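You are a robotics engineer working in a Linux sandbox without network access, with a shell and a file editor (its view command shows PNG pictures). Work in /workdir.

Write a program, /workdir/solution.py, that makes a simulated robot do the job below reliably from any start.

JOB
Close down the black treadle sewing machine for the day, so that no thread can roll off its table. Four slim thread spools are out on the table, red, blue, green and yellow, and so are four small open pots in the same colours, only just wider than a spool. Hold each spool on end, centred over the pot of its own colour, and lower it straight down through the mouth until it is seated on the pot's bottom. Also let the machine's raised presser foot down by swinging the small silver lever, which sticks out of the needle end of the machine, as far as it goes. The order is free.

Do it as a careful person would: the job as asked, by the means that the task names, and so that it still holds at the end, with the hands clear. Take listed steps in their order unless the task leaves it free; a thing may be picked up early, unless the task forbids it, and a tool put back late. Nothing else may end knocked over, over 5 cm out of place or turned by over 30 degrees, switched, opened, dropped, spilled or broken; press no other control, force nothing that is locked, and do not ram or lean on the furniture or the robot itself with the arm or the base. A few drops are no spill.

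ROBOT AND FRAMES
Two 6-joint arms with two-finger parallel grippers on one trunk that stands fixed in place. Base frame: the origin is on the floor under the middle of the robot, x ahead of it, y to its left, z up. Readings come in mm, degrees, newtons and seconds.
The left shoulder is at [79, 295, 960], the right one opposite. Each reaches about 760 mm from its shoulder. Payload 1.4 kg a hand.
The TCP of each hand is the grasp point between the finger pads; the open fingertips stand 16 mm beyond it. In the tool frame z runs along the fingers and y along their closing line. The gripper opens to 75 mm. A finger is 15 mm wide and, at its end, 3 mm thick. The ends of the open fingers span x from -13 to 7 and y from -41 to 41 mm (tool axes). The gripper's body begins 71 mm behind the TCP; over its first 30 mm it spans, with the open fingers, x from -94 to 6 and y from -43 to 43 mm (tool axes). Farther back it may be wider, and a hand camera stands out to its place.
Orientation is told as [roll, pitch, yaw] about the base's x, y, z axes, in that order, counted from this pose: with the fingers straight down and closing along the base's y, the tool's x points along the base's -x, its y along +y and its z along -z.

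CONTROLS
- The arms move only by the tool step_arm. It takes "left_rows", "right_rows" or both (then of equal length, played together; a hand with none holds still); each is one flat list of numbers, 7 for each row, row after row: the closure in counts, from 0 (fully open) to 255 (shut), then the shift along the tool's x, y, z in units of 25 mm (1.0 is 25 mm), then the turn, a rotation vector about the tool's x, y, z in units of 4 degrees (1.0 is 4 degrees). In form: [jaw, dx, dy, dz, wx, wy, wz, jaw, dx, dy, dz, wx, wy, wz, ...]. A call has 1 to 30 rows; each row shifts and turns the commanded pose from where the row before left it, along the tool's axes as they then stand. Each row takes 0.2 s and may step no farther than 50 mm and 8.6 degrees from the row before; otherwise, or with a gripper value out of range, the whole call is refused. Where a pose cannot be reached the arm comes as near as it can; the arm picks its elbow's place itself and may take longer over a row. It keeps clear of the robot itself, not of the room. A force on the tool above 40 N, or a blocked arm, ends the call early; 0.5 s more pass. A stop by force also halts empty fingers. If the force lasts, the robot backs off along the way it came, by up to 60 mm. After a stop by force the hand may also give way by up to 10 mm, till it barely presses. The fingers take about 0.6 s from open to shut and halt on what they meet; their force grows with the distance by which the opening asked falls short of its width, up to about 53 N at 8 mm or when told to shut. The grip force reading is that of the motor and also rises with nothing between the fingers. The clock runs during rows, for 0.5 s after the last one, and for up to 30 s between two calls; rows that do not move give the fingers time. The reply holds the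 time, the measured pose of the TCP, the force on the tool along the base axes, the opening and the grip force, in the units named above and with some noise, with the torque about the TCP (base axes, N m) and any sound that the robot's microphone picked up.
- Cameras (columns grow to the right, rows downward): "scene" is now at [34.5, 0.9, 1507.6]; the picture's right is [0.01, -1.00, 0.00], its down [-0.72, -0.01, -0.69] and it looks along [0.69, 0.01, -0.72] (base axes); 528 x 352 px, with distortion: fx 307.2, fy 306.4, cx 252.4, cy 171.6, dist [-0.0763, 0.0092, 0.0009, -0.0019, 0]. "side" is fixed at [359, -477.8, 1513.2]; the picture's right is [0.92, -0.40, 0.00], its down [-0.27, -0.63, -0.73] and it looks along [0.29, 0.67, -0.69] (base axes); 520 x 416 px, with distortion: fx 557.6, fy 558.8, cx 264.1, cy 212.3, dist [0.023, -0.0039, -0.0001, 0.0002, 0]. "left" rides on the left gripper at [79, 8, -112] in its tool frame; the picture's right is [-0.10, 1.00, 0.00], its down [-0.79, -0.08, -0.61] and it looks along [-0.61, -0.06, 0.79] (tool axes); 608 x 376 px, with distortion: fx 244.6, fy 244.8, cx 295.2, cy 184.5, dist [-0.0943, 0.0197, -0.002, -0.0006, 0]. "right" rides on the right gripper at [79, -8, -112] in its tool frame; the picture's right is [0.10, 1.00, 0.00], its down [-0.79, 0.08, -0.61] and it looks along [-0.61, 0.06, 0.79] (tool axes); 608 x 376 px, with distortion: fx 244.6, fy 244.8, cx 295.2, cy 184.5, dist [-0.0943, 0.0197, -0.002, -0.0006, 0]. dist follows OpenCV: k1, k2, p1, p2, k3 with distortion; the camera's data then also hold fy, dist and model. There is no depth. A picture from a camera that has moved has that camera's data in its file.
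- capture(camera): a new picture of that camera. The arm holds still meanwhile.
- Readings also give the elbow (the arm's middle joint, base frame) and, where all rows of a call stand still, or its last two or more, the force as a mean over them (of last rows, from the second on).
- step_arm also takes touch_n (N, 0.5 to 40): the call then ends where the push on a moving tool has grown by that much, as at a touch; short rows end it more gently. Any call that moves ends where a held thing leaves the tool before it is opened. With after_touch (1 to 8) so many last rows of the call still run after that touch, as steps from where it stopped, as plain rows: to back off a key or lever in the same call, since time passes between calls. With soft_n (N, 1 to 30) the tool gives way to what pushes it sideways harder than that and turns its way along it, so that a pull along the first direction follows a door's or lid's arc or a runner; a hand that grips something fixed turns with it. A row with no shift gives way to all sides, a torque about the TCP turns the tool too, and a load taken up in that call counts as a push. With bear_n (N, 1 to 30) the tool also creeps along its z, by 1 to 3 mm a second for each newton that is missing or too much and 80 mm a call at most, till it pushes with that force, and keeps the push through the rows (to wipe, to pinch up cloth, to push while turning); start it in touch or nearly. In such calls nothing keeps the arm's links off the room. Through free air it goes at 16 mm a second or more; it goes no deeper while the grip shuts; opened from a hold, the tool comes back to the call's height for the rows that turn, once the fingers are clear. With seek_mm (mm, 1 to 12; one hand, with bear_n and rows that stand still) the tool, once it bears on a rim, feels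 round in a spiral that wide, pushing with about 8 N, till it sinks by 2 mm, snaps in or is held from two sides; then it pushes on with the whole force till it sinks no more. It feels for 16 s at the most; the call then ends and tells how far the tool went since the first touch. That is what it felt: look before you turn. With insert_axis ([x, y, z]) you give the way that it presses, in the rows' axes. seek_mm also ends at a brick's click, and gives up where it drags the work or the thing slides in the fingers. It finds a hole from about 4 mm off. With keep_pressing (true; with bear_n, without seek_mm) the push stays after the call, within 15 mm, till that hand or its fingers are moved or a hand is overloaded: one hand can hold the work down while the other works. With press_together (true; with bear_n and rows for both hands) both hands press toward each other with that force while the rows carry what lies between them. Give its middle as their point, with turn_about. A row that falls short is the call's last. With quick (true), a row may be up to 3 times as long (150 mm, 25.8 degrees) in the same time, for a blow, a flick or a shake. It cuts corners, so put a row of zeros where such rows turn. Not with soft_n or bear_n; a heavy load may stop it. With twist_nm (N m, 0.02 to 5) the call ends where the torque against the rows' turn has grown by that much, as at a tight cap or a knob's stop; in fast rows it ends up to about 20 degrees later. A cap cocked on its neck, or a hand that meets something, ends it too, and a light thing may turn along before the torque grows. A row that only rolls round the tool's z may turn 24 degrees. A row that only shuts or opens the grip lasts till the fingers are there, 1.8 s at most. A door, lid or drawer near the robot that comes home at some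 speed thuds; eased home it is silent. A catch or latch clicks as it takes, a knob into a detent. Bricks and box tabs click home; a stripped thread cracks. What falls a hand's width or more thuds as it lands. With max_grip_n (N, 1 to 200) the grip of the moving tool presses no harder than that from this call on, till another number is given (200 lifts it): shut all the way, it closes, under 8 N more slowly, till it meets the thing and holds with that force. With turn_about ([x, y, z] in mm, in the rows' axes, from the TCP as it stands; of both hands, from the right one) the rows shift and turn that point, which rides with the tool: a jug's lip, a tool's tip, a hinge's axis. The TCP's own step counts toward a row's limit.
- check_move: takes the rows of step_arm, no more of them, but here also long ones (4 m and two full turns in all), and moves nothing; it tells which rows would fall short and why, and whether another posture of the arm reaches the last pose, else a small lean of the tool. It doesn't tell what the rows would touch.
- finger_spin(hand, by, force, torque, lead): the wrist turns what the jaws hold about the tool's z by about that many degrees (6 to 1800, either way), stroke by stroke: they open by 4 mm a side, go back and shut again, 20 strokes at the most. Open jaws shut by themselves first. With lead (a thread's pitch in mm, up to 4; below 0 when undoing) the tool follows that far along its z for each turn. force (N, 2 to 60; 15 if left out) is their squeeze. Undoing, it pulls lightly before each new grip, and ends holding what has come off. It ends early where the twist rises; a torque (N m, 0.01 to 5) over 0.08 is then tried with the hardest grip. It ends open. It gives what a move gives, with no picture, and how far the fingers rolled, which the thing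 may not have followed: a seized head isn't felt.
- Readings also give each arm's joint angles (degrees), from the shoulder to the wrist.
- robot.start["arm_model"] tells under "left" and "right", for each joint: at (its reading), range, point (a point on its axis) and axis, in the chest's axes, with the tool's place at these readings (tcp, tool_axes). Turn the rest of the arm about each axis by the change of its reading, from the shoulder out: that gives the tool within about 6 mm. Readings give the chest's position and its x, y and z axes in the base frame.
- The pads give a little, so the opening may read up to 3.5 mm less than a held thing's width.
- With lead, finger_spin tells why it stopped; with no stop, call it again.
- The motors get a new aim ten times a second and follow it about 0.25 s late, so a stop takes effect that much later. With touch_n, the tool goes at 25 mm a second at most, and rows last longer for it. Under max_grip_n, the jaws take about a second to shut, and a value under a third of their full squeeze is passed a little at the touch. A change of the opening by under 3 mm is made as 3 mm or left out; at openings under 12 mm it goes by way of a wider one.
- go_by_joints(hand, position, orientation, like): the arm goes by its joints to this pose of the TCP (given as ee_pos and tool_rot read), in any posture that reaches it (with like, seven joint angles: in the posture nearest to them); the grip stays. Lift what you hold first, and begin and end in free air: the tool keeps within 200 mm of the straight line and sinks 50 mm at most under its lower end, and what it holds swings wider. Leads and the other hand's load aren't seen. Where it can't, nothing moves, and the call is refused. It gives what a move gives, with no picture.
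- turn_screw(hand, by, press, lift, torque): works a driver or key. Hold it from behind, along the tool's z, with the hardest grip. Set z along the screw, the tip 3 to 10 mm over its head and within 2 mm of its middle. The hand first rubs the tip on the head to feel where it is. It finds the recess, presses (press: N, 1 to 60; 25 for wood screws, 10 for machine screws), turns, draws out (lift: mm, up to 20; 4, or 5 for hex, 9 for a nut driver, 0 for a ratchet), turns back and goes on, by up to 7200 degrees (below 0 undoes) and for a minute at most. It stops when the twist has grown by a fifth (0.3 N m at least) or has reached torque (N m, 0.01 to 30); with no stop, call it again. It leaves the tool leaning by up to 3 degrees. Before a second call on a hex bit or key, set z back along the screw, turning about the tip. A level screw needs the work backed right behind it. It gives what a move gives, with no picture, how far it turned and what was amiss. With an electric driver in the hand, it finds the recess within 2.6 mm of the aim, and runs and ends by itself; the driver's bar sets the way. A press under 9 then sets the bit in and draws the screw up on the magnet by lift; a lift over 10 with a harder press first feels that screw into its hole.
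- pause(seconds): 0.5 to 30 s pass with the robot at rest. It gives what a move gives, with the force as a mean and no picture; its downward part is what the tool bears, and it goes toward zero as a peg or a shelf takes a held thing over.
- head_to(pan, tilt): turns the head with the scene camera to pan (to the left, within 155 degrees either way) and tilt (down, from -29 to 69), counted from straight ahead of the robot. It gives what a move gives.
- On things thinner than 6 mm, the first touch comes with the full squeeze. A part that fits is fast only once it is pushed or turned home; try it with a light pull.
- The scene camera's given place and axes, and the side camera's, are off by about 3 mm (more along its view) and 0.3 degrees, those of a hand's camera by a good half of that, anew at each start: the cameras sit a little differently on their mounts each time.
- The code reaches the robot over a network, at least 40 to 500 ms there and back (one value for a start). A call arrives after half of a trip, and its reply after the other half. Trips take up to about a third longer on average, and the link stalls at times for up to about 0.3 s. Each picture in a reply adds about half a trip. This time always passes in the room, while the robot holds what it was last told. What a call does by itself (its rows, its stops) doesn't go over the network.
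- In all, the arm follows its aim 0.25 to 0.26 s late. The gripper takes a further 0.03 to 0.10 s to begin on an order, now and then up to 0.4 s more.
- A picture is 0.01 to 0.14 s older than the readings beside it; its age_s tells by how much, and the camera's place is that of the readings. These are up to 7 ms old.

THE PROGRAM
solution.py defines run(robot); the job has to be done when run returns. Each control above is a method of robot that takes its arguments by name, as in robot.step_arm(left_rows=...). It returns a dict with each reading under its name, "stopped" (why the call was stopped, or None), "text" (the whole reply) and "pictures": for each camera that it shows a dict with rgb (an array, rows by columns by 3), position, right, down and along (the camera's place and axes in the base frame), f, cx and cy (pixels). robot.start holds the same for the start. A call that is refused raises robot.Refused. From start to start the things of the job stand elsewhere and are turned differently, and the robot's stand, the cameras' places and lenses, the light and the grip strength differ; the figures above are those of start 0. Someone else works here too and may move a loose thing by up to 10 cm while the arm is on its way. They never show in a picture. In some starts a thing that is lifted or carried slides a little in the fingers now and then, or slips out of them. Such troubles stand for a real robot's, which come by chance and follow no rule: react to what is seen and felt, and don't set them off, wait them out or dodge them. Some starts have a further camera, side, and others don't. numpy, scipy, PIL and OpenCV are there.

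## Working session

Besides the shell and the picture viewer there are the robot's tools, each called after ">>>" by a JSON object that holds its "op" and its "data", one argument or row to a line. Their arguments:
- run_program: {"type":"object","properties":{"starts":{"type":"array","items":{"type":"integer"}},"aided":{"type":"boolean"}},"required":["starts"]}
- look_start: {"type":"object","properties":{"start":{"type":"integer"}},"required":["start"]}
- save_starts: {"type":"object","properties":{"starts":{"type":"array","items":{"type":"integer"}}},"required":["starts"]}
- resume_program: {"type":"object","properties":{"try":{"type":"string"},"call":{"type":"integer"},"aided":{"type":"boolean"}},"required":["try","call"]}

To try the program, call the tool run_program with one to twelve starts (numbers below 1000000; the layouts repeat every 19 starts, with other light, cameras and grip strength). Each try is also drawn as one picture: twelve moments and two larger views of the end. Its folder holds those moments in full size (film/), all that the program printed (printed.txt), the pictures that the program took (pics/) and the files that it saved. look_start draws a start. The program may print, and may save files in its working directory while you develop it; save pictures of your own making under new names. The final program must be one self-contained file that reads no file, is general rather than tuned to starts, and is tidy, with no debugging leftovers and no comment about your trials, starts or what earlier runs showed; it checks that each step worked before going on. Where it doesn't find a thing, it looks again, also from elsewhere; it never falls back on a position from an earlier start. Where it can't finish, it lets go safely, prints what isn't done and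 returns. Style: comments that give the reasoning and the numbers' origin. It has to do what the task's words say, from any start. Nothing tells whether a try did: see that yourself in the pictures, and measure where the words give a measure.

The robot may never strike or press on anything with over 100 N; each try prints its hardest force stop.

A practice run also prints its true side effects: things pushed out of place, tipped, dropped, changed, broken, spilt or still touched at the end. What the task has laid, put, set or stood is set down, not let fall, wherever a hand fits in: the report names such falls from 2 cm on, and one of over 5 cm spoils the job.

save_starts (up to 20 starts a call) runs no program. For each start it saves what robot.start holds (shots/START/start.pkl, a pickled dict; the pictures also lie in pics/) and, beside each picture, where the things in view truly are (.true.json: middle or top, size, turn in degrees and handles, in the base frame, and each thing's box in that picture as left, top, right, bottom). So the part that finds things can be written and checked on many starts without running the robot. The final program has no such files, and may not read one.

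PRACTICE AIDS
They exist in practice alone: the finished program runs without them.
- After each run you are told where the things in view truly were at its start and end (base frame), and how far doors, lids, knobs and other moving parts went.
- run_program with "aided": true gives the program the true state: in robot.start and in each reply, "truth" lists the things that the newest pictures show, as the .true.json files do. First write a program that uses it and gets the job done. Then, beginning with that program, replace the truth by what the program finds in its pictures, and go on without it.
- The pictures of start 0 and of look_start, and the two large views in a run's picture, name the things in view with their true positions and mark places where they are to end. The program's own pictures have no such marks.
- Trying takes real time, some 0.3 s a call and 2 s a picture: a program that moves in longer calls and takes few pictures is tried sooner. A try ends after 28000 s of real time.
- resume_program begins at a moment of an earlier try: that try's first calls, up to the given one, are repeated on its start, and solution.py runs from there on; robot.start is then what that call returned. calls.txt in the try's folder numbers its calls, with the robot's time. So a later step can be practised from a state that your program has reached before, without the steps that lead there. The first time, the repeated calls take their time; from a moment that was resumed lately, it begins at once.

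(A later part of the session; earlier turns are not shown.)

```bash
cd /workdir && ls && wc -l src/* && cat build.sh && cat src/a_geometry.py src/b_arm.py
```

```text
ALL.py
__pycache__
an1.py
an2.pkl
an2.py
an3.py
an4.pkl
an4.py
an5.py
bench.py
bench_edges.pkl
bench_find.pkl
bench_starts.pkl
build.sh
ds
ds.py
e1.py
e2.py
e3.py
exp_lib.py
kin.py
knots.pkl
lib.py
mock.py
mont.py
ol.py
pics
replay.py
replay.txt
runs
shots
solution.py
src
src_bak1
src_bak2
src_bak3
src_bak4
start0
starts.pkl
t1.py
t10.py
t11.py
t12.py
t13.py
t14.pkl
t14.py
t15.py
t16.py
t17.py
t18.py
t19.py
t2.py
t20.py
t21.py
t22.py
t23.py
t24.py
t25.py
t26.py
t27.py
t28.py
t29.py
t3.py
t30.py
t31.py
t32.py
t33.pkl
t33.py
t34.py
t35.py
t36.py
t37.py
t38.py
t39.py
t4.py
t40.py
t41.py
t42.py
t43.py
t44.py
t5.py
t6.py
t7.py
t8.py
t9.py
t9b.py
tr.py
tv.sh
tv2.sh
v
vis.py
x.py
x2.py
x3.py
x4.py
  150 src/a_geometry.py
  162 src/b_arm.py
  178 src/c_picture.py
  349 src/d_world.py
  120 src/e_survey.py
  273 src/f_plan.py
  437 src/g_job.py
  104 src/z_dev.py
 1773 total
#!/bin/bash
# build.sh [final | extra.py]
cd /workdir
if [ "$1" = final ]; then cat src/[a-y]_*.py > solution.py; else cat src/[a-z]_*.py $1 > solution.py; fi
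python3 -m py_compile solution.py && wc -l solution.py
"""Put four thread spools into their pots and let the sewing machine's presser foot down.

The arms' readings are some millimetres and degrees off, and a spool has only about 1 mm of
play in its pot. So one Kalman filter holds the places of the things together with the errors
of the arms and cameras, and every picture corrects it by the outlines of the things in view.
The arms move in short legs with a look after each. Units are mm, degrees and newtons.
"""
import contextlib
import functools
import itertools

import cv2
import numpy as np

UP = np.array([0.0, 0.0, 1.0])

# ---------------------------------------------------------------------------- the things
# Sizes measured on the things themselves. Round things are given as rings (radius, height).
TABLE = 760.0
TABLE_LOGS = np.array([5.35, 5.3, 5.13])  # logs of its red, green and blue in a neutral camera
COLOURS = ("red", "blue", "green", "yellow")
SPOOL_R, SPOOL_H = 12.5, 56.0
POT_R, POT_H, POT_FLOOR = 17.0, 38.0, 4.0
RINGS = {
    "spool": np.array([[9.4, 3.0], [12.35, 6.2], [12.35, 50.2], [9.4, 53.5]]),  # the thread
    "core": np.array([[6.5, 53.0], [6.5, 56.0]]),                             # its pale tube
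    "pot": np.array([[15.5, 0.6], [16.45, 38.3]]),
}
MOUTH_R = 15.2
GRIP_POINT = np.array([0, 0, 46.0])  # where the pads have a spool
JAR_R, JAR_MOUTH_R, JAR_H = 63.0, 50.0, 254.0

# The machine's frame lies on the table under the lever's pivot: x runs along the machine to
# the hand wheel, y to its back. Boxes are (lowest corner, highest corner).
BED_X, BED_Y, BED_H = (-33.0, 343.0), (-117.0, 63.0), 3.0
GOLD_ROWS_Y = (-103.0, 49.0)
TABLE_FRONT = -300.0
BARE_TABLE = np.array(list(itertools.product(range(-200, 250, 12), range(-280, -130, 12), [0.0])))
MACHINE_BOXES = np.array([
    [[-33, -117, 0], [343, 63, 5]],      # bed
    [[120, -115, 0], [200, -55, 20]],    # bobbin on its slide
    [[20, -48, 0], [48, -2, 87]],        # needle and presser foot
    [[9, -52, 87], [55, 8, 230]],        # head
    [[17, -78, 114], [50, -52, 200]],    # tension knob and take-up arm
    [[55, -55, 130], [400, 10, 235]],    # arm and hand wheel
    [[235, -75, 0], [345, 30, 200]],     # pillar and stitch dial
    [[-135, 5, 0], [-30, 150, 80]],      # ball of rags
    [[-15, -76, 64], [4, 5, 135]],       # the lever, wherever it stands
], float)
# The lever turns about x. With the foot down its paddle lies level, this far from the pivot;
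# with the foot raised it is swung down by 50 degrees.
PIVOT, PADDLE = np.array([-6.0, 0, 114]), np.array([0, -63.2, 16.5])
PADDLE_HALF, LEVER_SWING = np.array([8, 11, 3.0]), 50.0


class Trouble(Exception):
    """A step did not work; the text says what was seen or felt."""


# ---------------------------------------------------------------------------- poses
def unit(v):
    return v / (np.linalg.norm(v, axis=-1, keepdims=True) + 1e-12)


def ramp(x, low, high):
    return np.clip((x - low) / (high - low), 0, 1)


def turn(vector):
    """Rotation matrix of a rotation vector in degrees."""
    return cv2.Rodrigues(np.radians(np.asarray(vector, float)))[0]


def frame(position, rotation=np.eye(3)):
    pose = np.eye(4)
    pose[:3, :3], pose[:3, 3] = rotation, position
    return pose


def inverse(pose):
    return frame(-pose[:3, :3].T @ pose[:3, 3], pose[:3, :3].T)


def twist(v):
    """Pose of a shift and a rotation vector."""
    return frame(v[:3], turn(v[3:]))


def untwist(pose):
    r = pose[:3, :3]
    sine = np.array([r[2, 1] - r[1, 2], r[0, 2] - r[2, 0], r[1, 0] - r[0, 1]]) / 2
    angle = np.arctan2(np.linalg.norm(sine), (np.trace(r) - 1) / 2)
    return np.r_[pose[:3, 3], np.degrees(angle) * sine / max(np.linalg.norm(sine), 1e-15)]


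def apply(pose, points):
    return points @ pose[:3, :3].T + pose[:3, 3]


def shifted(pose, by):
    return frame(pose[:3, 3] + by, pose[:3, :3])


def turn_onto(a, b):
    """The least rotation that takes direction a to direction b."""
    axis = np.cross(a, b)
    return turn(unit(axis) * np.degrees(np.arctan2(np.linalg.norm(axis), a @ b)))


def jacobian(function, x, columns):
    base = function(x)
    result = np.zeros((len(base), len(x)))
    for k in columns:
        nudged = x.copy()
        nudged[k] += 1e-3
        result[:, k] = (function(nudged) - base) / 1e-3
    return base, result


FINGERS_DOWN = np.diag([-1.0, 1.0, -1.0])
LENS = {"left": np.array([79.0, 8, -112]), "right": np.array([79.0, -8, -112])}  # tool frame

# Edges that a hand's camera sees against the room, in the tool frame, with y counted from the pad.
FINGER_OUTLINE = np.array([[-34.5, 0, -22.7], [-19.6, 0, -2.7], [-0.7, 0, 16.2], [7.2, 1.2, 15.8],
                           [7.2, 5.7, -9.5], [7.2, 22.6, -50.1], [7.2, 23, -64.7]])
RACK_EDGE = np.array([[7.2, -34, -64.2], [7.2, -17, -64.2], [7.2, 0, -64.2]])


def hand_axes(yaw, pitch):
    """Tool axes with the closing line level and the fingers raised by pitch towards yaw."""
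    return turn([0, 0, yaw]) @ turn([0, -pitch, 0]) @ FINGERS_DOWN


def hand_points(side, opening):
    """Points over the hand's surface in the tool frame, by part, for this opening."""
    def box(xs, ys, zs):
        return np.array(list(itertools.product(xs, ys, zs)), float)

    def finger(sign):  # a wedge, 3 mm thick at its end and 25 mm thick at its root
        return np.vstack([
            box(np.linspace(7, -10 - 60 * t, 2 + int(3 * t)),
                sign * (opening / 2 + np.array([0, 3 + 22 * t])), [16 - 76 * t])
            for t in np.linspace(0, 1, 8)])

    return {
        "finger": finger(1), "other finger": finger(-1),
        "body": box(np.linspace(-94, 6, 5), np.linspace(-43, 43, 5), (-66, -101)),
        "wrist": box((-90, -44, -10), (-36, 0, 36), (-135, -170, -210, -250)),
        "camera": LENS[side] + box((-10, 8, 26), (-18, 0, 18), (-26, -8, 10)),
    }


# ---------------------------------------------------------------------------- the arms
class Arm:
    """Kinematics of one arm, and moves by joint angles as they are read."""

    # Link sizes from robot.start["arm_model"].
    SHOULDER, UPPER, FORE, FORE_RISE, WRIST, HAND, HAND_OFFSET = 20, 264, 245, 60, 74, 166.4, 44
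    STIFFNESS = np.array([80, 80, 80, 10, 10, 10.0])  # N m a radian, from torque against lag
    JOINTS = [0, 1, 3, 4, 5, 6]  # the readings hold a seventh joint that is not there

    def __init__(self, robot, side):
        self.robot, self.side = robot, side
        self.sign = 1 if side == "left" else -1
        self.base = np.round(robot.start["chest position"]) + [60, 300 * self.sign, 0]
        self.limits = np.array(robot.start["arm_model"][side]["range"])[self.JOINTS]
        # Friction: a joint comes to rest this far short of its command (moving down, moving
        # up). Measured in small steps, and kept up to date from every free move.
        self.lead = np.array([[-0.26, -1.03, -0.42, -0.38, -0.38, -0.3],
                              [0.26, 0.7, 0.3, 0.42, 0.38, 0.3]])
        self.jaw, self.partner, self.sounds = 0, None, ""
        self.read(robot.start)
        self.command = self.q.copy()
        picture = Picture(robot.start["pictures"][side])
        axes = (inverse(self.fk(self.q)) @ picture.pose)[:3, :3]
        self.mount = frame(picture.lens(self, axes), axes)

    def fk(self, q):
        q = np.radians(q)
        out = np.array([np.cos(q[0]), -self.sign * np.sin(q[0]), 0])
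        left = np.array([-out[1], out[0], 0])

        def dipped(angle):
            return np.cos(angle) * out - np.sin(angle) * UP

        dip = q[1] + q[2] - np.pi / 2
        along, across = dipped(dip + q[3]), dipped(dip + q[3] - np.pi / 2)
        wrist = (self.base + self.SHOULDER * out + self.UPPER * dipped(q[1] - np.pi / 2)
                 + self.FORE * dipped(dip) + self.FORE_RISE * dipped(dip - np.pi / 2)
                 + self.WRIST * along)
        z = np.sin(q[4]) * along - self.sign * np.cos(q[4]) * left
        level = np.sin(q[4]) * left + self.sign * np.cos(q[4]) * along
        y = np.cos(q[5]) * level - self.sign * np.sin(q[5]) * across
        x = -np.cos(q[5]) * across - self.sign * np.sin(q[5]) * level
        return frame(wrist + self.HAND * z + self.HAND_OFFSET * x, np.array([x, y, z]).T)

    def ik(self, pose):
        """Joint angles with the elbow up; beyond its reach the arm is laid straight."""
        x, y, z = pose[:3, :3].T
        wrist = pose[:3, 3] - self.HAND * z - self.HAND_OFFSET * x - self.base
        azimuth = np.arctan2(wrist[1], wrist[0])
        out = np.array([np.cos(azimuth), np.sin(azimuth), 0])
        left = np.array([-out[1], out[0], 0])
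        along = unit(z - (z @ left) * left)
        across = (along @ out) * UP - along[2] * out
        level = left * (z @ along) - along * (z @ left)
        reach = wrist - self.WRIST * along - self.SHOULDER * out
        span, fore = np.linalg.norm(reach), np.hypot(self.FORE, self.FORE_RISE)
        bend = np.arccos(np.clip((span ** 2 - self.UPPER ** 2 - fore ** 2)
                                 / (2 * self.UPPER * fore), -1, 1))
        shoulder = (np.arctan2(reach @ out, reach[2])
                    - np.arctan2(fore * np.sin(bend), self.UPPER + fore * np.cos(bend)))
        elbow = bend + np.arctan2(self.FORE_RISE, self.FORE)
        return np.degrees([
            -self.sign * azimuth, shoulder, elbow,
            np.arctan2(-along[2], along @ out) - shoulder - elbow + np.pi / 2,
            np.pi / 2 + self.sign * np.arcsin(z @ left),
            self.sign * np.arctan2(-y @ across, y @ level)])

    def heading(self):
        """Directions as rows: outward in the plane of the shoulder and elbow, to the left, up."""
        return turn([0, 0, -self.sign * self.q[0]]).T

    def slack(self, q):
        """Degrees left to the nearest joint stop, or to an elbow too straight to hold still."""
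        return min((q - self.limits[:, 0]).min(), (self.limits[:, 1] - q).min(), (q[2] - 28) / 2)

    def straining(self, q, force):
        """The command under which the TCP, if held at q, pushes with this force."""
        metres = np.degrees(jacobian(lambda v: self.fk(v)[:3, 3] / 1000, q, range(6))[1])
        return q + np.degrees(force @ metres / self.STIFFNESS)

    def read(self, reply):
        roll, pitch, yaw = reply[self.side + "_tool_rot"]
        axes = turn([0, 0, yaw]) @ turn([0, pitch, 0]) @ turn([roll, 0, 0]) @ FINGERS_DOWN
        # Angles and pose are each rounded to a tenth; together they give the joints more finely.
        pose = frame(reply[self.side + "_ee_pos"], axes)
        q = np.array(reply[self.side + "_joint angles"])[self.JOINTS]
        miss, J = jacobian(lambda v: untwist(inverse(pose) @ self.fk(v)) * np.repeat([0.4, 0.8], 3),
                           q, range(6))
        self.q = q - np.linalg.solve(J.T @ J + np.eye(6), J.T @ miss)
        self.opening = reply[self.side + "_grip_width"]

    def hear(self, reply):
        self.read(reply)
        self.partner.read(reply)
        self.sounds += str(reply.get("heard", ""))
        return reply

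    def send(self, aims, **options):
        """Play these joint commands, one a row. Returns why the call was stopped, or None."""
        commands = []
        for start, end in zip([self.command, *aims], aims):  # a row may step 50 mm, 8.6 degrees
            step = untwist(inverse(self.fk(start)) @ self.fk(end))
            parts = 1 + int(max(np.linalg.norm(step[:3]) / 42, np.linalg.norm(step[3:]) / 7))
            commands += list(np.linspace(start, end, parts + 1)[1:])
        for first in range(0, len(commands), 30):
            rows, last = [], self.fk(self.command)
            for q in commands[first:first + 30]:
                pose = self.fk(q)
                step = untwist(inverse(last) @ pose) / [25, 25, 25, 4, 4, 4]
                rows += [self.jaw] + step.tolist()
                last = pose
            reply = self.hear(self.robot.step_arm(**{self.side + "_rows": rows}, **options))
            if reply["stopped"]:
                self.command = self.q.copy()
                return reply["stopped"]
            self.command = q
        return None

    def follow(self, path, free=True, **options):
        """Go through these joint angles. Each command runs ahead by its joint's friction; that
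        lead is put on gently, lest the joint jump, and taken off at the end, lest it creep."""
        path = np.array([self.q] * 2 + list(path) + [path[-1]])
        ways = np.sign(np.diff(path, axis=0, prepend=[self.q]).round(6))
        for k in range(len(ways) - 2, -1, -1):  # before a joint moves, and after it has stopped
            ways[k] = np.where(ways[k], ways[k], ways[k + 1])
        for k in range(1, len(ways)):
            ways[k] = np.where(ways[k], ways[k], ways[k - 1])
        rest, band = self.lead.mean(axis=0), (self.lead[1] - self.lead[0]) / 2
        commands, share, start = [], np.zeros(6), self.q
        for q, way in zip(path, ways):
            share += np.clip(way - share, -0.5, 0.5)
            commands.append(q + rest + share * band)
        stopped = self.send(commands + [path[-1] + rest], **options)
        if free and not stopped:
            for j in np.flatnonzero(way * (path[-1] - start) > 0.1):
                side = int(way[j] > 0)
                self.lead[side, j] += 0.25 * np.clip(path[-1, j] - self.q[j], -0.4, 0.4)
        return stopped

    def nudged(self, point, way):
        """Joint angles that shift a point of the tool (outward, to the left, up). Each joint that
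        moves at all comes to rest a little off, so shoulder and elbow alone work in their plane,
        and the wrist's roll, with its short lever, alone across it."""
        J = jacobian(lambda q: self.heading() @ apply(self.fk(q), point), self.q, (1, 2, 5))[1]
        return self.q + np.linalg.pinv(J) @ way

    def go(self, pose):
        """Go to a pose as it is read. This also makes the command known exactly."""
        r = pose[:3, :3] @ FINGERS_DOWN
        angles = [np.arctan2(r[2, 1], r[2, 2]), -np.arcsin(r[2, 0]), np.arctan2(r[1, 0], r[0, 0])]
        self.hear(self.robot.go_by_joints(
            hand=self.side, position=pose[:3, 3].tolist(), orientation=np.degrees(angles).tolist(),
            like=np.insert(self.ik(pose), 2, 0).tolist()))
        self.command = self.ik(pose)

    def grip(self, opening, force=None):
        """Set the opening in mm; with a force, shut on what is there (about a second)."""
        self.jaw = int(round(255 * (1 - min(opening, 75) / 75)))
        options = {"max_grip_n": force} if force else {}
        return self.send([self.command] * (7 if force else 3), **options)
```

```bash
cd /workdir && cat src/c_picture.py
```

```text
# ---------------------------------------------------------------------------- pictures
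def picture_pose(data):
    u, _, vt = np.linalg.svd(np.array([data["right"], data["down"], data["along"]], float).T)
    return frame(data["position"], u @ vt)


def ring_points(rings):
    angles = np.linspace(0, 2 * np.pi, 24, endpoint=False)
    return np.array([[r * np.cos(a), r * np.sin(a), h] for r, h in rings for a in angles])


def probes(radius, heights, arcs):
    """Points on the edge of a round thing's colour as a camera sees it. A row holds the point
    (to the side, to the back, along the axis) and the edge's normal (to the side, upward)."""
    return np.array([[s * radius, 0, h, s, 0] for s in (-1, 1) for h in heights]
                    + [[r * np.cos(a), back * r * np.sin(a), h, up * back * np.cos(a), up * np.sin(a)]
                       for r, h, back, up in arcs for a in np.radians([50, 77, 103, 130])])


SHAPES = {kind: ring_points(rings) for kind, rings in RINGS.items()}
# At its top a spool's colour ends before the pale tube, a pot's behind the mouth.
PROBES = {"spool": probes(12.2, (9, 17, 25, 33, 41), ((11, 5, -1, -1), (6.5, 53.5, -1, 1))),
          "pot": probes(16.2, (8, 15, 22, 29, 36), ((15.5, 2, -1, -1), (16.4, 38, 1, 1)))}


class Picture:
    """One picture with its lens, and maps of how well each pixel has each colour."""

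    def __init__(self, data):
        self.data, self.pose = data, picture_pose(data)
        rgb = np.asarray(data["rgb"], np.float32)
        self.height, self.width = rgb.shape[:2]
        self.rgb = cv2.GaussianBlur(rgb, (0, 0), 0.7)
        self.logs = np.log(self.rgb + 8)
        self.maps = {}

    def table(self, points):
        """Logs of the lit table's colour, from points on it; None if too few of them show."""
        logs = self.sample(self.logs, self.project(points)[None])[0]
        logs = logs[logs.min(axis=1) > 3.5]
        if len(logs) < 40:
            return None
        return np.median(logs[logs.sum(axis=1) >= np.median(logs.sum(axis=1))], axis=0)

    def balance(self, table):
        """The limits lie between the cream table, its shade, the greys and the things' faces."""
        # Only part of the table's hue is the camera's cast; the rest is its own gloss.
        logs = self.logs - np.float32(0.6 * (table - TABLE_LOGS))
        # Log ratios of red and of blue to green hardly change with light and shade.
        a, b = logs[..., 0] - logs[..., 1], logs[..., 2] - logs[..., 1]
        dark = np.float32(table.mean()) - self.logs.mean(axis=2)
        # Where a glossy wall mirrors the table, blue fades to grey and green to olive. Such
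        # pixels count in part if they are darker than the table but not as black as the bed.
        faded = 0.7 * ramp(dark, 0.2, 0.45) * ramp(-dark, -1.5, -1.2)
        self.maps = {
            "red": ramp(a, 0.22, 0.4) * ramp(a + b, 0.02, 0.2),
            "blue": np.maximum(ramp(b - a / 2, 0, 0.12) * ramp(b, -0.02, 0.06),
                               faded * ramp(b - a / 2, -0.2, -0.11) * ramp(a, -0.1, -0.04)),
            "green": np.maximum(ramp(-a, 0.03, 0.14) * ramp(-b, -0.1, 0),
                                faded * ramp(-a - b, 0.15, 0.24) * ramp(-a, -0.1, -0.03)),
            "yellow": ramp(-b, 0.3, 0.46) * ramp(-a, -0.42, -0.3) * ramp(a, -0.1, 0),
            "dark": dark,
        }

    def project(self, points):
        """Pixels of points in the camera's frame; those far outside the view go to (-99, -99)."""
        z = np.maximum(points[..., 2], 1.0)
        x, y = points[..., 0] / z, points[..., 1] / z
        r2 = x * x + y * y
        k1, k2, p1, p2, k3 = self.data.get("dist", np.zeros(5))
        gain = 1 + r2 * (k1 + r2 * (k2 + r2 * k3))
        u = self.data["f"] * (x * gain + 2 * p1 * x * y + p2 * (r2 + 2 * x * x)) + self.data["cx"]
        v = (self.data.get("fy", self.data["f"])
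             * (y * gain + p1 * (r2 + 2 * y * y) + 2 * p2 * x * y) + self.data["cy"])
        return np.where(((r2 < 9) & (z > 1))[..., None], np.stack([u, v], -1), -99.0)

    @staticmethod
    def sample(image, pixels, smooth=cv2.INTER_LINEAR):
        """Values at an array (rows, columns, 2) of pixels; zero outside the picture."""
        return cv2.remap(image, pixels.astype(np.float32), None, smooth)

    def cover(self, points):
        """Mask of the convex hull of points in the camera's frame."""
        mask = np.zeros((self.height, self.width), np.uint8)
        pixels = self.project(points)
        pixels = pixels[pixels[:, 0] != -99]
        if len(pixels) > 2:
            cv2.fillConvexPoly(mask, cv2.convexHull(pixels.round().astype(np.int32)), 1)
        return mask

    def outline(self, pose, kind):
        """Points along the silhouette of a round thing, in its frame, and their normals."""
        points = SHAPES[kind]
        pixels = self.project(apply(pose, points))
        if (pixels[:, 0] == -99).any():
            return np.zeros((0, 3)), np.zeros((0, 2))
        hull = cv2.convexHull(pixels.astype(np.float32), returnPoints=False)[:, 0]
        sides = pixels[np.roll(hull, -1)] - pixels[hull]
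        ends = np.r_[0, np.cumsum(np.linalg.norm(sides, axis=1) + 1e-9)]
        along = np.linspace(0, ends[-1], min(120, int(ends[-1] / 1.5) + 1), endpoint=False)
        k = np.searchsorted(ends, along, "right") - 1
        part = ((along - ends[k]) / (ends[k + 1] - ends[k]))[:, None]
        return (points[hull[k]] * (1 - part) + points[np.roll(hull, -1)[k]] * part,
                unit(sides[k, ::-1] * [1, -1]))

    def curve(self, pose, points, tangents, outward):
        """Normals in the picture of a fixed edge, given by points in the thing's frame."""
        pixels = self.project(apply(pose, points))
        normals = unit(self.project(apply(pose, points + tangents)) - pixels)[:, ::-1] * [1, -1]
        away = self.project(apply(pose, points + outward)) - pixels
        return points, normals * np.sign((normals * away).sum(axis=1))[:, None]

    def edges(self, colour, pixels, normals, reach):
        """Offset along each normal of the sharp edge where the colour ends (nan for none), and
        whether that tells anything: before a ground of the same colour no edge is to be had."""
        t = np.arange(-reach - 6, reach + 6.01, 0.5)
        lines = pixels[:, None] + t[None, :, None] * normals[:, None]
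        rgb = self.sample(self.rgb, lines, cv2.INTER_CUBIC)
        member = self.sample(self.maps[colour], lines)
        k = np.arange(12, len(t) - 12)
        # A glossy side pales towards its rim, so the colour is sought up to 6 px inside.
        drop = np.clip(np.max([member[:, k - j] for j in (3, 6, 9, 12)], axis=0)
                       - np.mean([member[:, k + j] for j in (3, 4, 5, 6)], axis=0), 0, 1)
        slope = np.zeros(member.shape)
        slope[:, 1:-1] = np.linalg.norm(rgb[:, 2:] - rgb[:, :-2], axis=2)
        peak = (slope[:, k] >= slope[:, k - 1]) & (slope[:, k] > slope[:, k + 1])
        sharp = np.clip(slope[:, k] - (slope[:, k - 4] + slope[:, k + 4]) / 2, 0, None)
        score = (drop * np.sqrt(sharp) * peak * (slope[:, k] > 4) * (drop > 0.35)
                 * np.exp(-(t[k] / reach) ** 2))
        row, best = np.arange(len(pixels)), k[score.argmax(axis=1)]
        a, b, c = (slope[row, best + j] for j in (-1, 0, 1))
        offset = t[best] + 0.25 * (a - c) / np.minimum(a - 2 * b + c, -1e-6)
        found = score.max(axis=1) > 0
        return np.where(found, offset, np.nan), found | (member[:, t > reach + 3].mean(axis=1) < 0.5)

    def match(self, kind, colour, feet, axes, clear):
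        """For many guesses of a thing's foot and axis in the camera's frame: by how much more
        the colour lies just inside the silhouette than just outside (1 at best), and the share
        of the silhouette that is in clear view."""
        table = PROBES[kind]
        view = feet + axes * table[:, 2].mean()
        pixel = np.linalg.norm(view, axis=1)[:, None, None] / self.data["f"]
        side = unit(np.cross(axes, view))
        up = unit(np.cross(view, side))
        back = np.cross(side, axes) * np.sign((np.cross(side, axes) * up).sum(axis=1))[:, None]
        points = feet[:, None] + table[:, :3] @ np.stack([side, back, axes], 1)
        normals = table[:, 3:] @ np.stack([side, up], 1)
        # Blur against the pale table eats into the colour, so the inner margin is the wider.
        inside = self.project(points - normals * np.maximum(2.4, 2.4 * pixel))
        outside = self.project(points + normals * np.maximum(2.0, 1.7 * pixel))
        shown = self.sample(clear, inside) * self.sample(clear, outside)
        gain = self.sample(self.maps[colour], inside) - self.sample(self.maps[colour], outside)
        return (gain * shown).sum(axis=1) / (shown.sum(axis=1) + 2), shown.mean(axis=1)

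    def lens(self, arm, axes):
        """Where this hand's camera truly sits in the tool frame. It is up to 5 mm from its given
        place, which the outline of the open fingers tells to within a millimetre."""
        lines = [(FINGER_OUTLINE, 1), (FINGER_OUTLINE, -1), (RACK_EDGE, arm.sign)]
        pieces = np.array([(np.linspace(a, b, 12)[1:-1] + [0, arm.opening / 2, 0]) * [1, sign, 1]
                           for line, sign in lines for a, b in zip(line, line[1:])])
        best = given = LENS[arm.side]
        along = np.gradient(self.project((pieces - given) @ axes), axis=1).reshape(-1, 2)
        for step, margin in ((1.5, 2.5), (0.5, 1.3), (0.15, 1)):
            guesses = best + step * np.array(list(itertools.product(range(-5, 6), repeat=3)))
            pixels = self.project((pieces.reshape(-1, 3) - guesses[:, None]) @ axes)
            one, other = (self.sample(self.logs, pixels + unit(along)[:, ::-1] * [way, -way])
                          for way in (margin, -margin))
            contrast = np.tanh(np.linalg.norm(one - other, axis=2) / 1.5).mean(axis=1)
            best = guesses[(contrast - 4e-4 * ((guesses - given) ** 2).sum(axis=1)).argmax()]
        return best

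    def overhead(self, camera, image, xs, ys, z):
        """The image laid out on the level plane at height z, with x along its rows."""
        x, y = np.meshgrid(xs, ys)
        points = np.stack([x, y, np.full(x.shape, z)], -1)
        return self.sample(image, self.project(apply(inverse(camera), points)))
```

```bash
cd /workdir && cat src/d_world.py src/e_survey.py
```

```text
# ---------------------------------------------------------------------------- the estimate
class Thing:
    """A spool, a pot or the machine. Its pose is anchor, then six entries of the state. The
    anchor is in the base frame, or in that of the holding arm's camera, or of the pot it is in."""

    def __init__(self, kind, colour, first):
        self.kind, self.colour, self.state = kind, colour, np.arange(first, first + 6)
        self.name = "machine" if kind == "machine" else f"{colour} {kind}"
        self.lose()

    def lose(self):
        self.anchor = self.holder = self.pot = None

    @property
    def known(self):
        return self.anchor is not None and (self.pot is None or self.pot.known)


class World:
    """Kalman filter over the errors of the robot's readings and the poses of the things."""

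    # Standard deviations, from comparing the joint readings with poses fitted to pictures.
    OFFSET = np.array([0.7, 0.7, 0.7, 1.5, 2.5, 3.0])     # each joint's steady error
    PLAY = np.array([0.1, 0.15, 0.15, 0.3, 0.35, 0.35])   # its backlash and flex,
    PLAY_TRAVEL = np.array([2, 8, 8, 8, 2, 2.0])          # renewed over this much travel
    MOUNT = np.array([1, 1, 1, 0.4, 0.4, 0.4])
    HEAD = np.array([2.5, 2.5, 4, 0.3, 0.3, 0.3])
    STANDING = np.array([1, 1, 0, 0, 0, 0.0])

    def __init__(self, robot, arms):
        self.robot, self.arms = robot, arms
        self.head = np.arange(6)
        self.errors = {"left": np.arange(6, 24).reshape(3, 6),    # offset, play, mount
                       "right": np.arange(24, 42).reshape(3, 6)}
        self.spools = {c: Thing("spool", c, 42 + 6 * k) for k, c in enumerate(COLOURS)}
        self.pots = {c: Thing("pot", c, 66 + 6 * k) for k, c in enumerate(COLOURS)}
        self.machine = Thing("machine", "dark", 90)
        self.jar = None
        # Blur lets the pale table eat into every outline, by about 0.4 px as the camera may be.
        self.swelling = {"scene": 96, "left": 97, "right": 98}
        arm = np.r_[self.OFFSET, self.PLAY, self.MOUNT]
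        self.x = np.r_[np.zeros(96), [-0.4] * 3]
        self.P = np.diag(np.r_[self.HEAD, arm, arm, np.zeros(54), [0.2] * 3] ** 2)
        self.last_q = {side: arm.q for side, arm in arms.items()}
        self.random = np.random.default_rng(0)
        self.tables = dict.fromkeys(("scene", *arms), TABLE_LOGS)  # as each camera saw it last
        self.picture = None

    @property
    def things(self):
        return [t for t in (*self.spools.values(), *self.pots.values()) if t.known]

    # ---- poses under a state
    def camera(self, name, x=None):
        x = self.x if x is None else x
        if name == "scene":
            return self.picture.pose @ twist(x[self.head])
        arm, (offset, play, mount) = self.arms[name], x[self.errors[name]]
        return arm.fk(arm.q + offset + play) @ arm.mount @ twist(mount)

    def tool(self, arm):
        """Where the TCP truly is: the fingers are taken to sit rigidly before the camera."""
        return self.camera(arm.side) @ inverse(arm.mount)

    def joints_for(self, arm, pose):
        """The joint readings at which the TCP truly has this pose."""
        offset, play, mount = self.x[self.errors[arm.side]]
        return arm.ik(pose @ arm.mount @ inverse(arm.mount @ twist(mount))) - offset - play

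    def tool_at(self, arm, q):
        offset, play, mount = self.x[self.errors[arm.side]]
        return arm.fk(q + offset + play) @ arm.mount @ twist(mount) @ inverse(arm.mount)

    def pose(self, thing, x=None):
        x = self.x if x is None else x
        pose = thing.anchor @ twist(x[thing.state])
        if thing.pot:
            return self.pose(thing.pot, x) @ pose
        return self.camera(thing.holder, x) @ pose if thing.holder else pose

    def foot(self, thing):
        return self.pose(thing)[:3, 3]

    def on_table(self, points, margin=4):
        """Which points lie over the open table before and beside the machine."""
        x, y, _ = apply(inverse(self.pose(self.machine)), points).T
        free = (y < BED_Y[0] - margin) | ((x < BED_X[0] - margin) & (y < 20))
        if self.jar is not None:
            free &= np.linalg.norm((points - self.jar)[:, :2], axis=1) > JAR_R
        return free & (abs(x) < 420) & (y > TABLE_FRONT + margin)

    # ---- changes of the state
    def place(self, thing, pose, spread):
        """Start a thing's estimate afresh at this pose in the base frame."""
        thing.lose()
        thing.anchor = pose
        self.x[thing.state] = 0
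        self.P[thing.state, :] = self.P[:, thing.state] = 0
        self.loosen(thing, spread)

    def seat(self, spool):
        """Let a spool stand in its pot, at a height that the next looks have to confirm."""
        self.place(spool, frame(POT_FLOOR * UP), [0.8, 0.8, 4, 1.5, 1.5, 0])
        spool.pot = self.pots[spool.colour]

    def loosen(self, thing, spread):
        """Allow for a move by this much. A held spool swings about the grip."""
        ways = np.eye(6) * spread
        if thing.holder:
            ways[:3] += np.cross(GRIP_POINT, np.radians(ways[3:]), axisb=0, axisc=0)
        self.P[np.ix_(thing.state, thing.state)] += ways @ ways.T

    def attach(self, thing, side):
        """Let a thing ride with a hand, keeping what is known of its pose. Its y axis is
        turned along the closing line, so that its ways of sliding are entries of the state."""
        self.follow_arms()
        pose = self.pose(thing)
        y = pose[:3, :3].T @ self.tool(self.arms[side])[:3, 1]
        spin = twist(np.r_[0, 0, 0, 0, 0, np.degrees(np.arctan2(-y[0], y[1]))])
        anchor = inverse(self.camera(side)) @ pose @ spin

        def in_hand(x):
            return untwist(inverse(self.camera(side, x) @ anchor) @ self.pose(thing, x) @ spin)

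        change = np.eye(len(self.x))
        change[thing.state] = jacobian(in_hand, self.x, self.columns(side, [thing]))[1]
        self.P = change @ self.P @ change.T
        self.x[thing.state] = 0
        thing.anchor, thing.holder = anchor, side

    def follow_arms(self):
        for side, arm in self.arms.items():
            keep = np.exp(-abs(arm.q - self.last_q[side]) / self.PLAY_TRAVEL)
            play = self.errors[side][1]
            self.x[play] *= keep
            self.P[play, :] *= keep[:, None]
            self.P[:, play] *= keep
            self.P[play, play] += (1 - keep ** 2) * self.PLAY ** 2
            self.last_q[side] = arm.q

    def columns(self, name, things):
        """The entries of the state that bear on this camera's view of these things."""
        sides = {name, *(t.holder for t in things)} & set(self.arms)
        parts = ([self.head] * (name == "scene") + [self.errors[s].ravel() for s in sides]
                 + [t.state for t in things] + [t.pot.state for t in things if t.pot])
        return [k for k in np.concatenate(parts) if self.P[k, k] > 0]

    # ---- looking
    def capture(self, name):
        self.name = name
        self.picture = Picture(self.robot.capture(camera=name)["pictures"][name])
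        self.follow_arms()
        if self.machine.known:
            table = self.picture.table(apply(self.seen_from(self.machine), BARE_TABLE))
            self.tables[name] = self.tables[name] if table is None else table
        self.picture.balance(self.tables[name])
        self.blocked = np.zeros((self.picture.height, self.picture.width), np.uint8)
        for side, arm in self.arms.items():
            view = inverse(self.camera(name)) @ self.tool(arm)
            for part, points in hand_points(side, arm.opening).items():
                if side != name or part in ("finger", "other finger", "body"):
                    self.blocked |= self.picture.cover(apply(view, points))

    def seen_from(self, thing, x=None):
        return inverse(self.camera(self.name, x)) @ self.pose(thing, x)

    def clear_views(self, x):
        """For each thing, the pixels where neither a hand nor another thing spoils its edge."""
        poses = {t: self.seen_from(t, x) for t in self.things}
        covers = {t: self.picture.cover(apply(p, SHAPES[t.kind])) for t, p in poses.items()}
        far = {t: np.linalg.norm(apply(p, 25 * UP)) for t, p in poses.items()}
        views = {}
        for thing in (*self.spools.values(), *self.pots.values(), self.machine):
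            hidden = self.blocked * (thing.holder != self.name)
            for other, cover in covers.items():
                if other is not thing and (far[other] < far.get(thing, np.inf)
                                           or other.colour == thing.colour):
                    hidden = hidden | cover
            hidden = cv2.dilate(hidden.astype(np.uint8), np.ones((5, 5), np.uint8))
            hidden[:4], hidden[-4:], hidden[:, :4], hidden[:, -4:] = 1, 1, 1, 1
            views[thing] = 1 - hidden.astype(np.float32)
        return views

    def contours(self, thing, pose, clear):
        """The edges to look for: (map, points in the thing's frame, normals in the picture)."""
        picture, found = self.picture, []
        if thing.kind == "machine":  # the front and the left edge of the black bed
            for ends, along, out in (
                    ([[BED_X[0] + 5, BED_Y[0], 1], [230, BED_Y[0], 1]], [1, 0, 0], [0, -1, 0]),
                    ([[BED_X[0], BED_Y[0] + 5, 1], [BED_X[0], -10, 1]], [0, 1, 0], [-1, 0, 0])):
                found.append(("dark", *picture.curve(pose, np.linspace(*ends, 40), along, out)))
        else:
            found.append((thing.colour, *picture.outline(pose, thing.kind)))
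        eye = inverse(pose)[:3, 3]
        if thing.kind == "spool":  # the pale tube breaks the coloured outline
            clear = clear * (1 - cv2.dilate(picture.cover(apply(pose, SHAPES["core"])),
                                            np.ones((3, 3), np.uint8)))
        if thing.kind == "pot" and self.name != "scene" and eye[2] - POT_H > 0.2 * np.hypot(*eye[:2]):
            angles = np.arctan2(eye[1], eye[0]) + np.linspace(-1, 1, 20)  # the mouth's near edge
            out = np.stack([np.cos(angles), np.sin(angles), 0 * angles], 1)
            found.append(("dark", *picture.curve(pose, MOUTH_R * out + POT_H * UP,
                                                 np.cross(UP, out), out)))
        for colour, points, normals in found:
            if len(points):
                pixels = picture.project(apply(pose, points))
                shown = picture.sample(clear, pixels[None])[0] > 0.5
                if shown.sum() >= 5:
                    yield colour, points[shown], normals[shown], pixels[shown]

    def fit(self, things, x, reaches):
        """Iterated update by the things' edges, beginning at x. Returns the new state, its
        covariance, and for each thing in view the counts of edge points (fitting, sought)."""
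        picture, views = self.picture, self.clear_views(x)
        for reach in reaches:
            H, gradient, counts = np.zeros(self.P.shape), np.zeros(len(x)), {}
            for thing in things:
                pose = self.seen_from(thing, x)
                parts = [(points, normals, *picture.edges(colour, pixels, normals, reach))
                         for colour, points, normals, pixels
                         in self.contours(thing, pose, views[thing])]
                if not parts:
                    continue
                points, normals, offsets, telling = (np.concatenate(p) for p in zip(*parts))
                offsets -= x[self.swelling[self.name]]
                counts[thing] = (int((abs(offsets) < 1.5).sum()), int(telling.sum()))
                if np.isfinite(offsets).sum() < max(5, 0.25 * telling.sum()):
                    continue
                weights = np.nan_to_num(1 / (1 + (offsets / (0.35 * reach)) ** 2)) / 0.8 ** 2
                by_pose = jacobian(lambda v: (picture.project(apply(pose @ twist(v), points))
                                              * normals).sum(axis=1), np.zeros(6), range(6))[1]
                J = by_pose @ jacobian(lambda y: untwist(inverse(pose) @ self.seen_from(thing, y)),
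                                       x, self.columns(self.name, [thing]))[1]
                J[:, self.swelling[self.name]] = 1
                # Errors that a whole outline shares: a shift and a swelling by gloss and blur,
                # a little of its size, and a width, a taper and a length that depend on its
                # facets. In its own hand's camera a spool shows the same errors every time.
                round_thing, along = thing.kind != "machine", points[:, 2] / 25 - 1
                width = 0.015 * (by_pose[:, :2] * points[:, :2]).sum(axis=1) * round_thing
                shape = np.column_stack([np.full(len(points), 0.3), width, width * along,
                                         0.3 * by_pose[:, 2] * along * round_thing])
                shared = np.column_stack([0.25 * normals, shape * (4 if thing.holder == self.name else 1),
                                          0.003 * by_pose[:, :3] @ inverse(pose)[:3, 3]])
                weighted = shared * weights[:, None]
                W = np.diag(weights) - weighted @ np.linalg.solve(
                    shared.T @ weighted + np.eye(shared.shape[1]), weighted.T)
                H += J.T @ W @ J
                gradient += J.T @ W @ np.nan_to_num(offsets)
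            P = np.linalg.solve(np.eye(len(x)) + self.P @ H, self.P)
            x = self.x + P @ (H @ (x - self.x) + gradient)
        return x, (P + P.T) / 2, counts

    def aim(self, things):
        """The state whose hand camera lays the things best over their colours: a random search
        within the camera's uncertainty, for where that is too wide for the search for edges."""
        camera = self.camera(self.name)
        _, J = jacobian(lambda x: untwist(inverse(camera) @ self.camera(self.name, x)),
                        self.x, self.columns(self.name, []))
        spread = J @ self.P @ J.T
        root, best = np.linalg.cholesky(spread), np.zeros(6)
        if np.trace(spread[3:, 3:]) < 1.5 ** 2:
            return self.x
        whole = np.ones((self.picture.height, self.picture.width), np.float32)
        for width, count in ((1.3, 3000), (0.4, 600), (0.15, 400)):
            guesses = best + width * self.random.standard_normal((count, 6))
            guesses[0] = best
            moves = np.array([inverse(twist(root @ g)) for g in guesses])
            total = -0.02 * (guesses ** 2).sum(axis=1)
            for thing in things:
                poses = moves @ self.seen_from(thing)
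                total += self.picture.match(thing.kind, thing.colour, poses[:, :3, 3],
                                            poses[:, :3, 2], whole)[0]
            best = guesses[total.argmax()]
        return self.x + self.P @ J.T @ np.linalg.solve(spread, root @ best)

    def best_of(self, thing, poses, clear, x=None):
        """Scores of guesses at a thing's pose in the base frame."""
        poses = inverse(self.camera(self.name, x)) @ poses
        score, shown = self.picture.match(thing.kind, thing.colour, poses[:, :3, 3],
                                          poses[:, :3, 2], clear)
        return score * (shown > 0.3)

    @staticmethod
    def grid(centre, half, step):
        """Upright poses on a square grid round a point."""
        ticks = np.arange(-half, half + step / 2, step)
        poses = np.tile(frame(centre), (len(ticks) ** 2, 1, 1))
        poses[:, :2, 3] += list(itertools.product(ticks, ticks))
        return poses

    def refit(self, thing, x, pose, spread):
        """Fit one thing alone, as if moved by this spread, from this pose and with the camera as
        x has it. Changes nothing; returns its counts of edge points and its part of the state."""
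        kept = self.x, self.P
        self.x, self.P, start = x, np.zeros(self.P.shape), x.copy()
        self.loosen(thing, spread)
        start[thing.state] = untwist(twist(x[thing.state]) @ inverse(self.pose(thing, x)) @ pose)
        fitted, _, counts = self.fit([thing], start, (8, 5, 3, 2))
        self.x, self.P = kept
        return *counts.get(thing, (0, 0)), fitted[thing.state]

    def recheck(self, thing, x, clear, good, sought):
        """Do a thing's edges fit plainly better somewhere else? Then let it have moved there."""
        pose, gone = self.pose(thing, x), good < 0.45 * sought
        if thing.holder:  # it may slide along itself, or swing about the grip near its top
            grip, spread = frame(GRIP_POINT), [2.5, 0.5, 5, 1, 7, 0]
            guesses = np.array([pose @ grip @ twist([ahead, 0, up, 0, swing, 0]) @ inverse(grip)
                                for ahead in (-6, -3, 0, 3, 6) for up in range(-16, 9, 2)
                                for swing in range(-24, 25, 4)])
        else:
            guesses, spread = self.grid(pose[:3, 3], 120 if gone else 21, 3), 50 * self.STANDING
            guesses = guesses[self.on_table(guesses[:, :3, 3]) | (not gone)]
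        scores = self.best_of(thing, np.r_[[pose], guesses], clear, x)[1:]
        starts = [pose] + [guesses[k] for k in np.argsort(scores)[-1:] if scores[k] > 0.5]
        # An outline must not fit better merely by hiding behind something.
        share, state = max(((fits / max(shown, 0.8 * sought, 25), state) for fits, shown, state
                            in (self.refit(thing, x, start, spread) for start in starts)),
                           key=lambda fit: fit[0])
        if share < max(0.65, good / sought + 0.15):
            return False
        self.loosen(thing, spread)
        x[thing.state] = state
        return True

    def look(self, name):
        """Take a picture and correct the estimate. Returns the things that were seen and those
        that were in clear view but not there."""
        self.capture(name)
        for thing in self.things:  # a held spool may creep; the rest only sway on their facets
            self.loosen(thing, [0.1, 0.05, 0.3, 0.1, 0.4, 0] if thing.holder
                        else 0.05 * self.STANDING)
        standing = [t for t in self.things if not t.holder]
        x = self.x if name == "scene" else self.aim(standing)
        things = self.things + [self.machine] * self.machine.known
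        x, P, counts = self.fit(things, x, (9, 6, 4, 2.5, 2))
        views = self.clear_views(x)
        moved = [t for t, (good, sought) in counts.items()
                 if t is not self.machine and not t.pot and t.holder in (None, name)
                 and sought >= 18 and good < 0.78 * sought
                 and self.recheck(t, x, views[t], good, sought)]
        if moved:
            x, P, counts = self.fit(things, x, (7, 5, 3.5, 2.5, 2))
        seen = {t for t, (good, sought) in counts.items() if good >= max(8, 0.45 * sought)}
        missing = {t for t, (good, sought) in counts.items() if sought >= 25 and good < 0.3 * sought}
        if missing:  # stray edges near a thing that is not there must not bend the estimate
            x, P, _ = self.fit([t for t in things if t not in missing], x, (4, 2.5, 2))
        self.x, self.P = x, P
        return seen, missing


# ---------------------------------------------------------------------------- the survey
def find_machine(world):
    """Pose of the machine in the head's picture, or None: a black bed edged with two rows of
    gold diamonds, with pale table before it and at its needle end."""
    picture, step = world.picture, 4.0
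    xs, ys = np.arange(100, 1500, step), np.arange(-900, 900, step)
    light = -picture.maps["dark"] + np.percentile(picture.maps["dark"], 10)
    gold = picture.maps["yellow"]
    black, pale = ramp(-light, 0.6, 1.1) * (1 - gold), ramp(light, -0.8, -0.4)
    layers = [picture.overhead(world.camera("scene"), layer.astype(np.float32), xs, ys,
                               TABLE + BED_H) for layer in (black, pale, gold)]
    half = 400
    x, y = np.meshgrid(*[np.arange(-half, half + 1, step)] * 2)
    best = (0.0, None)
    for yaw in range(-180, 1, 3):  # its front faces the robot
        axes = turn([0, 0, yaw])
        u, w = x * axes[0, 0] + y * axes[1, 0], x * axes[0, 1] + y * axes[1, 1]

        def patch(us, ws):
            inside = ((u > us[0]) & (u < us[1]) & (w > ws[0]) & (w < ws[1])).astype(np.float32)
            return inside / inside.sum()

        rows = sum(patch((-15, 335), (row - 4, row + 4)) for row in GOLD_ROWS_Y)
        beside = sum(patch((-15, 335), (row - 18, row - 10)) for row in GOLD_ROWS_Y)
        inner = patch((BED_X[0], 0), (-95, 0)) + patch((0, 330), (-95, -60))
        outer = (patch((BED_X[0] - 25, BED_X[0] - 3), (BED_Y[0], -20))
                 + patch((BED_X[0], 240), (BED_Y[0] - 22, BED_Y[0] - 3)))
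        score = sum(cv2.matchTemplate(layer, model, cv2.TM_CCORR) for layer, model
                    in zip(layers, ((inner - outer) / 4, (outer - inner) / 4, (rows - beside) / 2)))
        row, column = np.unravel_index(score.argmax(), score.shape)
        if score.max() > best[0]:
            best = (score.max(), frame([xs[column] + half, ys[row] + half, TABLE], axes))
    return best[1] if best[0] > 0.82 else None


def find_jar(world):
    """Foot of the tall clear jar, or None. It shows by its mouth, a thin white ring that is
    plainest in the blue channel, since the table and the floor are yellowish."""
    picture, step = world.picture, 2.0
    xs, ys = np.arange(200, 1200, step), np.arange(-750, 750, step)
    light = picture.overhead(world.camera("scene"), picture.logs[..., 2].copy(), xs, ys,
                             TABLE + JAR_H)
    light = cv2.GaussianBlur(light, (0, 0), 0.8)
    votes = np.zeros(light.shape, np.float32)
    angles = np.linspace(0, 2 * np.pi, 32, endpoint=False)
    for angle in angles:
        def at(radius):
            move = np.float32([[1, 0, -radius * np.cos(angle) / step],
                               [0, 1, -radius * np.sin(angle) / step]])
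            return cv2.warpAffine(light, move, light.shape[::-1])
        votes += ramp(at(JAR_MOUTH_R) - np.maximum(at(JAR_MOUTH_R - 8), at(JAR_MOUTH_R + 8)),
                      0, 0.1) / len(angles)
    feet = np.stack([*np.meshgrid(xs, ys), np.full(votes.shape, TABLE)], -1).reshape(-1, 3)
    votes = votes.ravel() * world.on_table(feet, JAR_MOUTH_R)
    return feet[votes.argmax()] if votes.max() > 0.5 else None


def find_standing(world, thing):
    """Score and pose of the likeliest place of a spool or pot that stands on the table, by its
    colour and then by its edges. The things themselves score 0.5 to 0.9, look-alikes less."""
    picture, view = world.picture, inverse(world.camera(world.name))

    def at(name, feet, height):
        pixels = picture.project(apply(view, feet + height * UP))
        return np.concatenate([picture.sample(picture.maps[name], part[None])[0]
                               for part in np.array_split(pixels, 10)])

    poses = world.grid([620, 0, TABLE], 440, 2.5)
    poses = poses[world.on_table(poses[:, :3, 3])]
    vivid = np.maximum(*(at(thing.colour, poses[:, :3, 3], h) for h in (22, POT_H))) > 0.75
    poses = poses[vivid][:30000]
    if world.jar is not None:  # it holds coloured thread, which seems to stand behind it
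        eye = inverse(view)[:3, 3]
        rays, jar = (poses[:, :3, 3] - eye)[:, :2], (world.jar - eye)[:2]
        nearest = np.clip(rays @ jar / (rays ** 2).sum(axis=1), 0, 1)[:, None] * rays
        poses = poses[np.linalg.norm(nearest - jar, axis=1) > JAR_R]
    for other in world.things:
        if other is not thing and other.pot is not thing:
            poses = poses[np.linalg.norm(poses[:, :3, 3] - world.foot(other), axis=1) > 22]
    if len(poses) < 10:
        return 0, None
    scores = world.best_of(thing, poses, world.clear_views(world.x)[thing])
    if world.name == "scene" and not world.spools[thing.colour].pot:
        # To the head both are a few pixels wide, but a spool shows an even side and its pale
        # tube, a pot its dark inside.
        wall, upper, mouth, top = (at("dark", poses[:, :3, 3], h) for h in (2, 28, POT_H, SPOOL_H))
        scores *= 0.3 + 0.7 * (ramp(mouth - wall, -0.35, 0) if thing.kind == "pot" else
                               ramp(upper - top, 0, 0.35) * ramp(wall - upper, -0.45, -0.15))
    found = [(0, None)]
    for _ in range(3):
        score, pose = scores.max(), poses[scores.argmax()]
        scores[np.linalg.norm(poses[:, :3, 3] - pose[:3, 3], axis=1) < 30] = 0
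        world.place(thing, pose, 0)
        good, sought, state = world.refit(thing, world.x, pose, 7 * World.STANDING)
        thing.lose()
        if good > max(0.65 * sought, 0.4 * len(picture.outline(view @ pose, thing.kind)[0])):
            found.append((score * good / sought, pose @ twist(state)))
    return max(found, key=lambda place: place[0])


def find_things(world):
    """Find in the newest picture what has no place yet. A pot may pass for its spool and the
    other way round, so both orders of finding them are tried."""
    for colour in COLOURS:
        wanted = [t for t in (world.pots[colour], world.spools[colour]) if t.anchor is None]
        tried = []
        for order in itertools.permutations(wanted):
            found = []
            for thing in order:
                score, pose = find_standing(world, thing)
                if score > 0.45:
                    world.place(thing, pose, 0)
                    found.append((score, thing, pose))
            tried.append(found)
            for thing in order:
                thing.lose()
        for _, thing, pose in max(tried, key=lambda found: sum(f[0] for f in found)):
            world.place(thing, pose, 7 * World.STANDING)
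```

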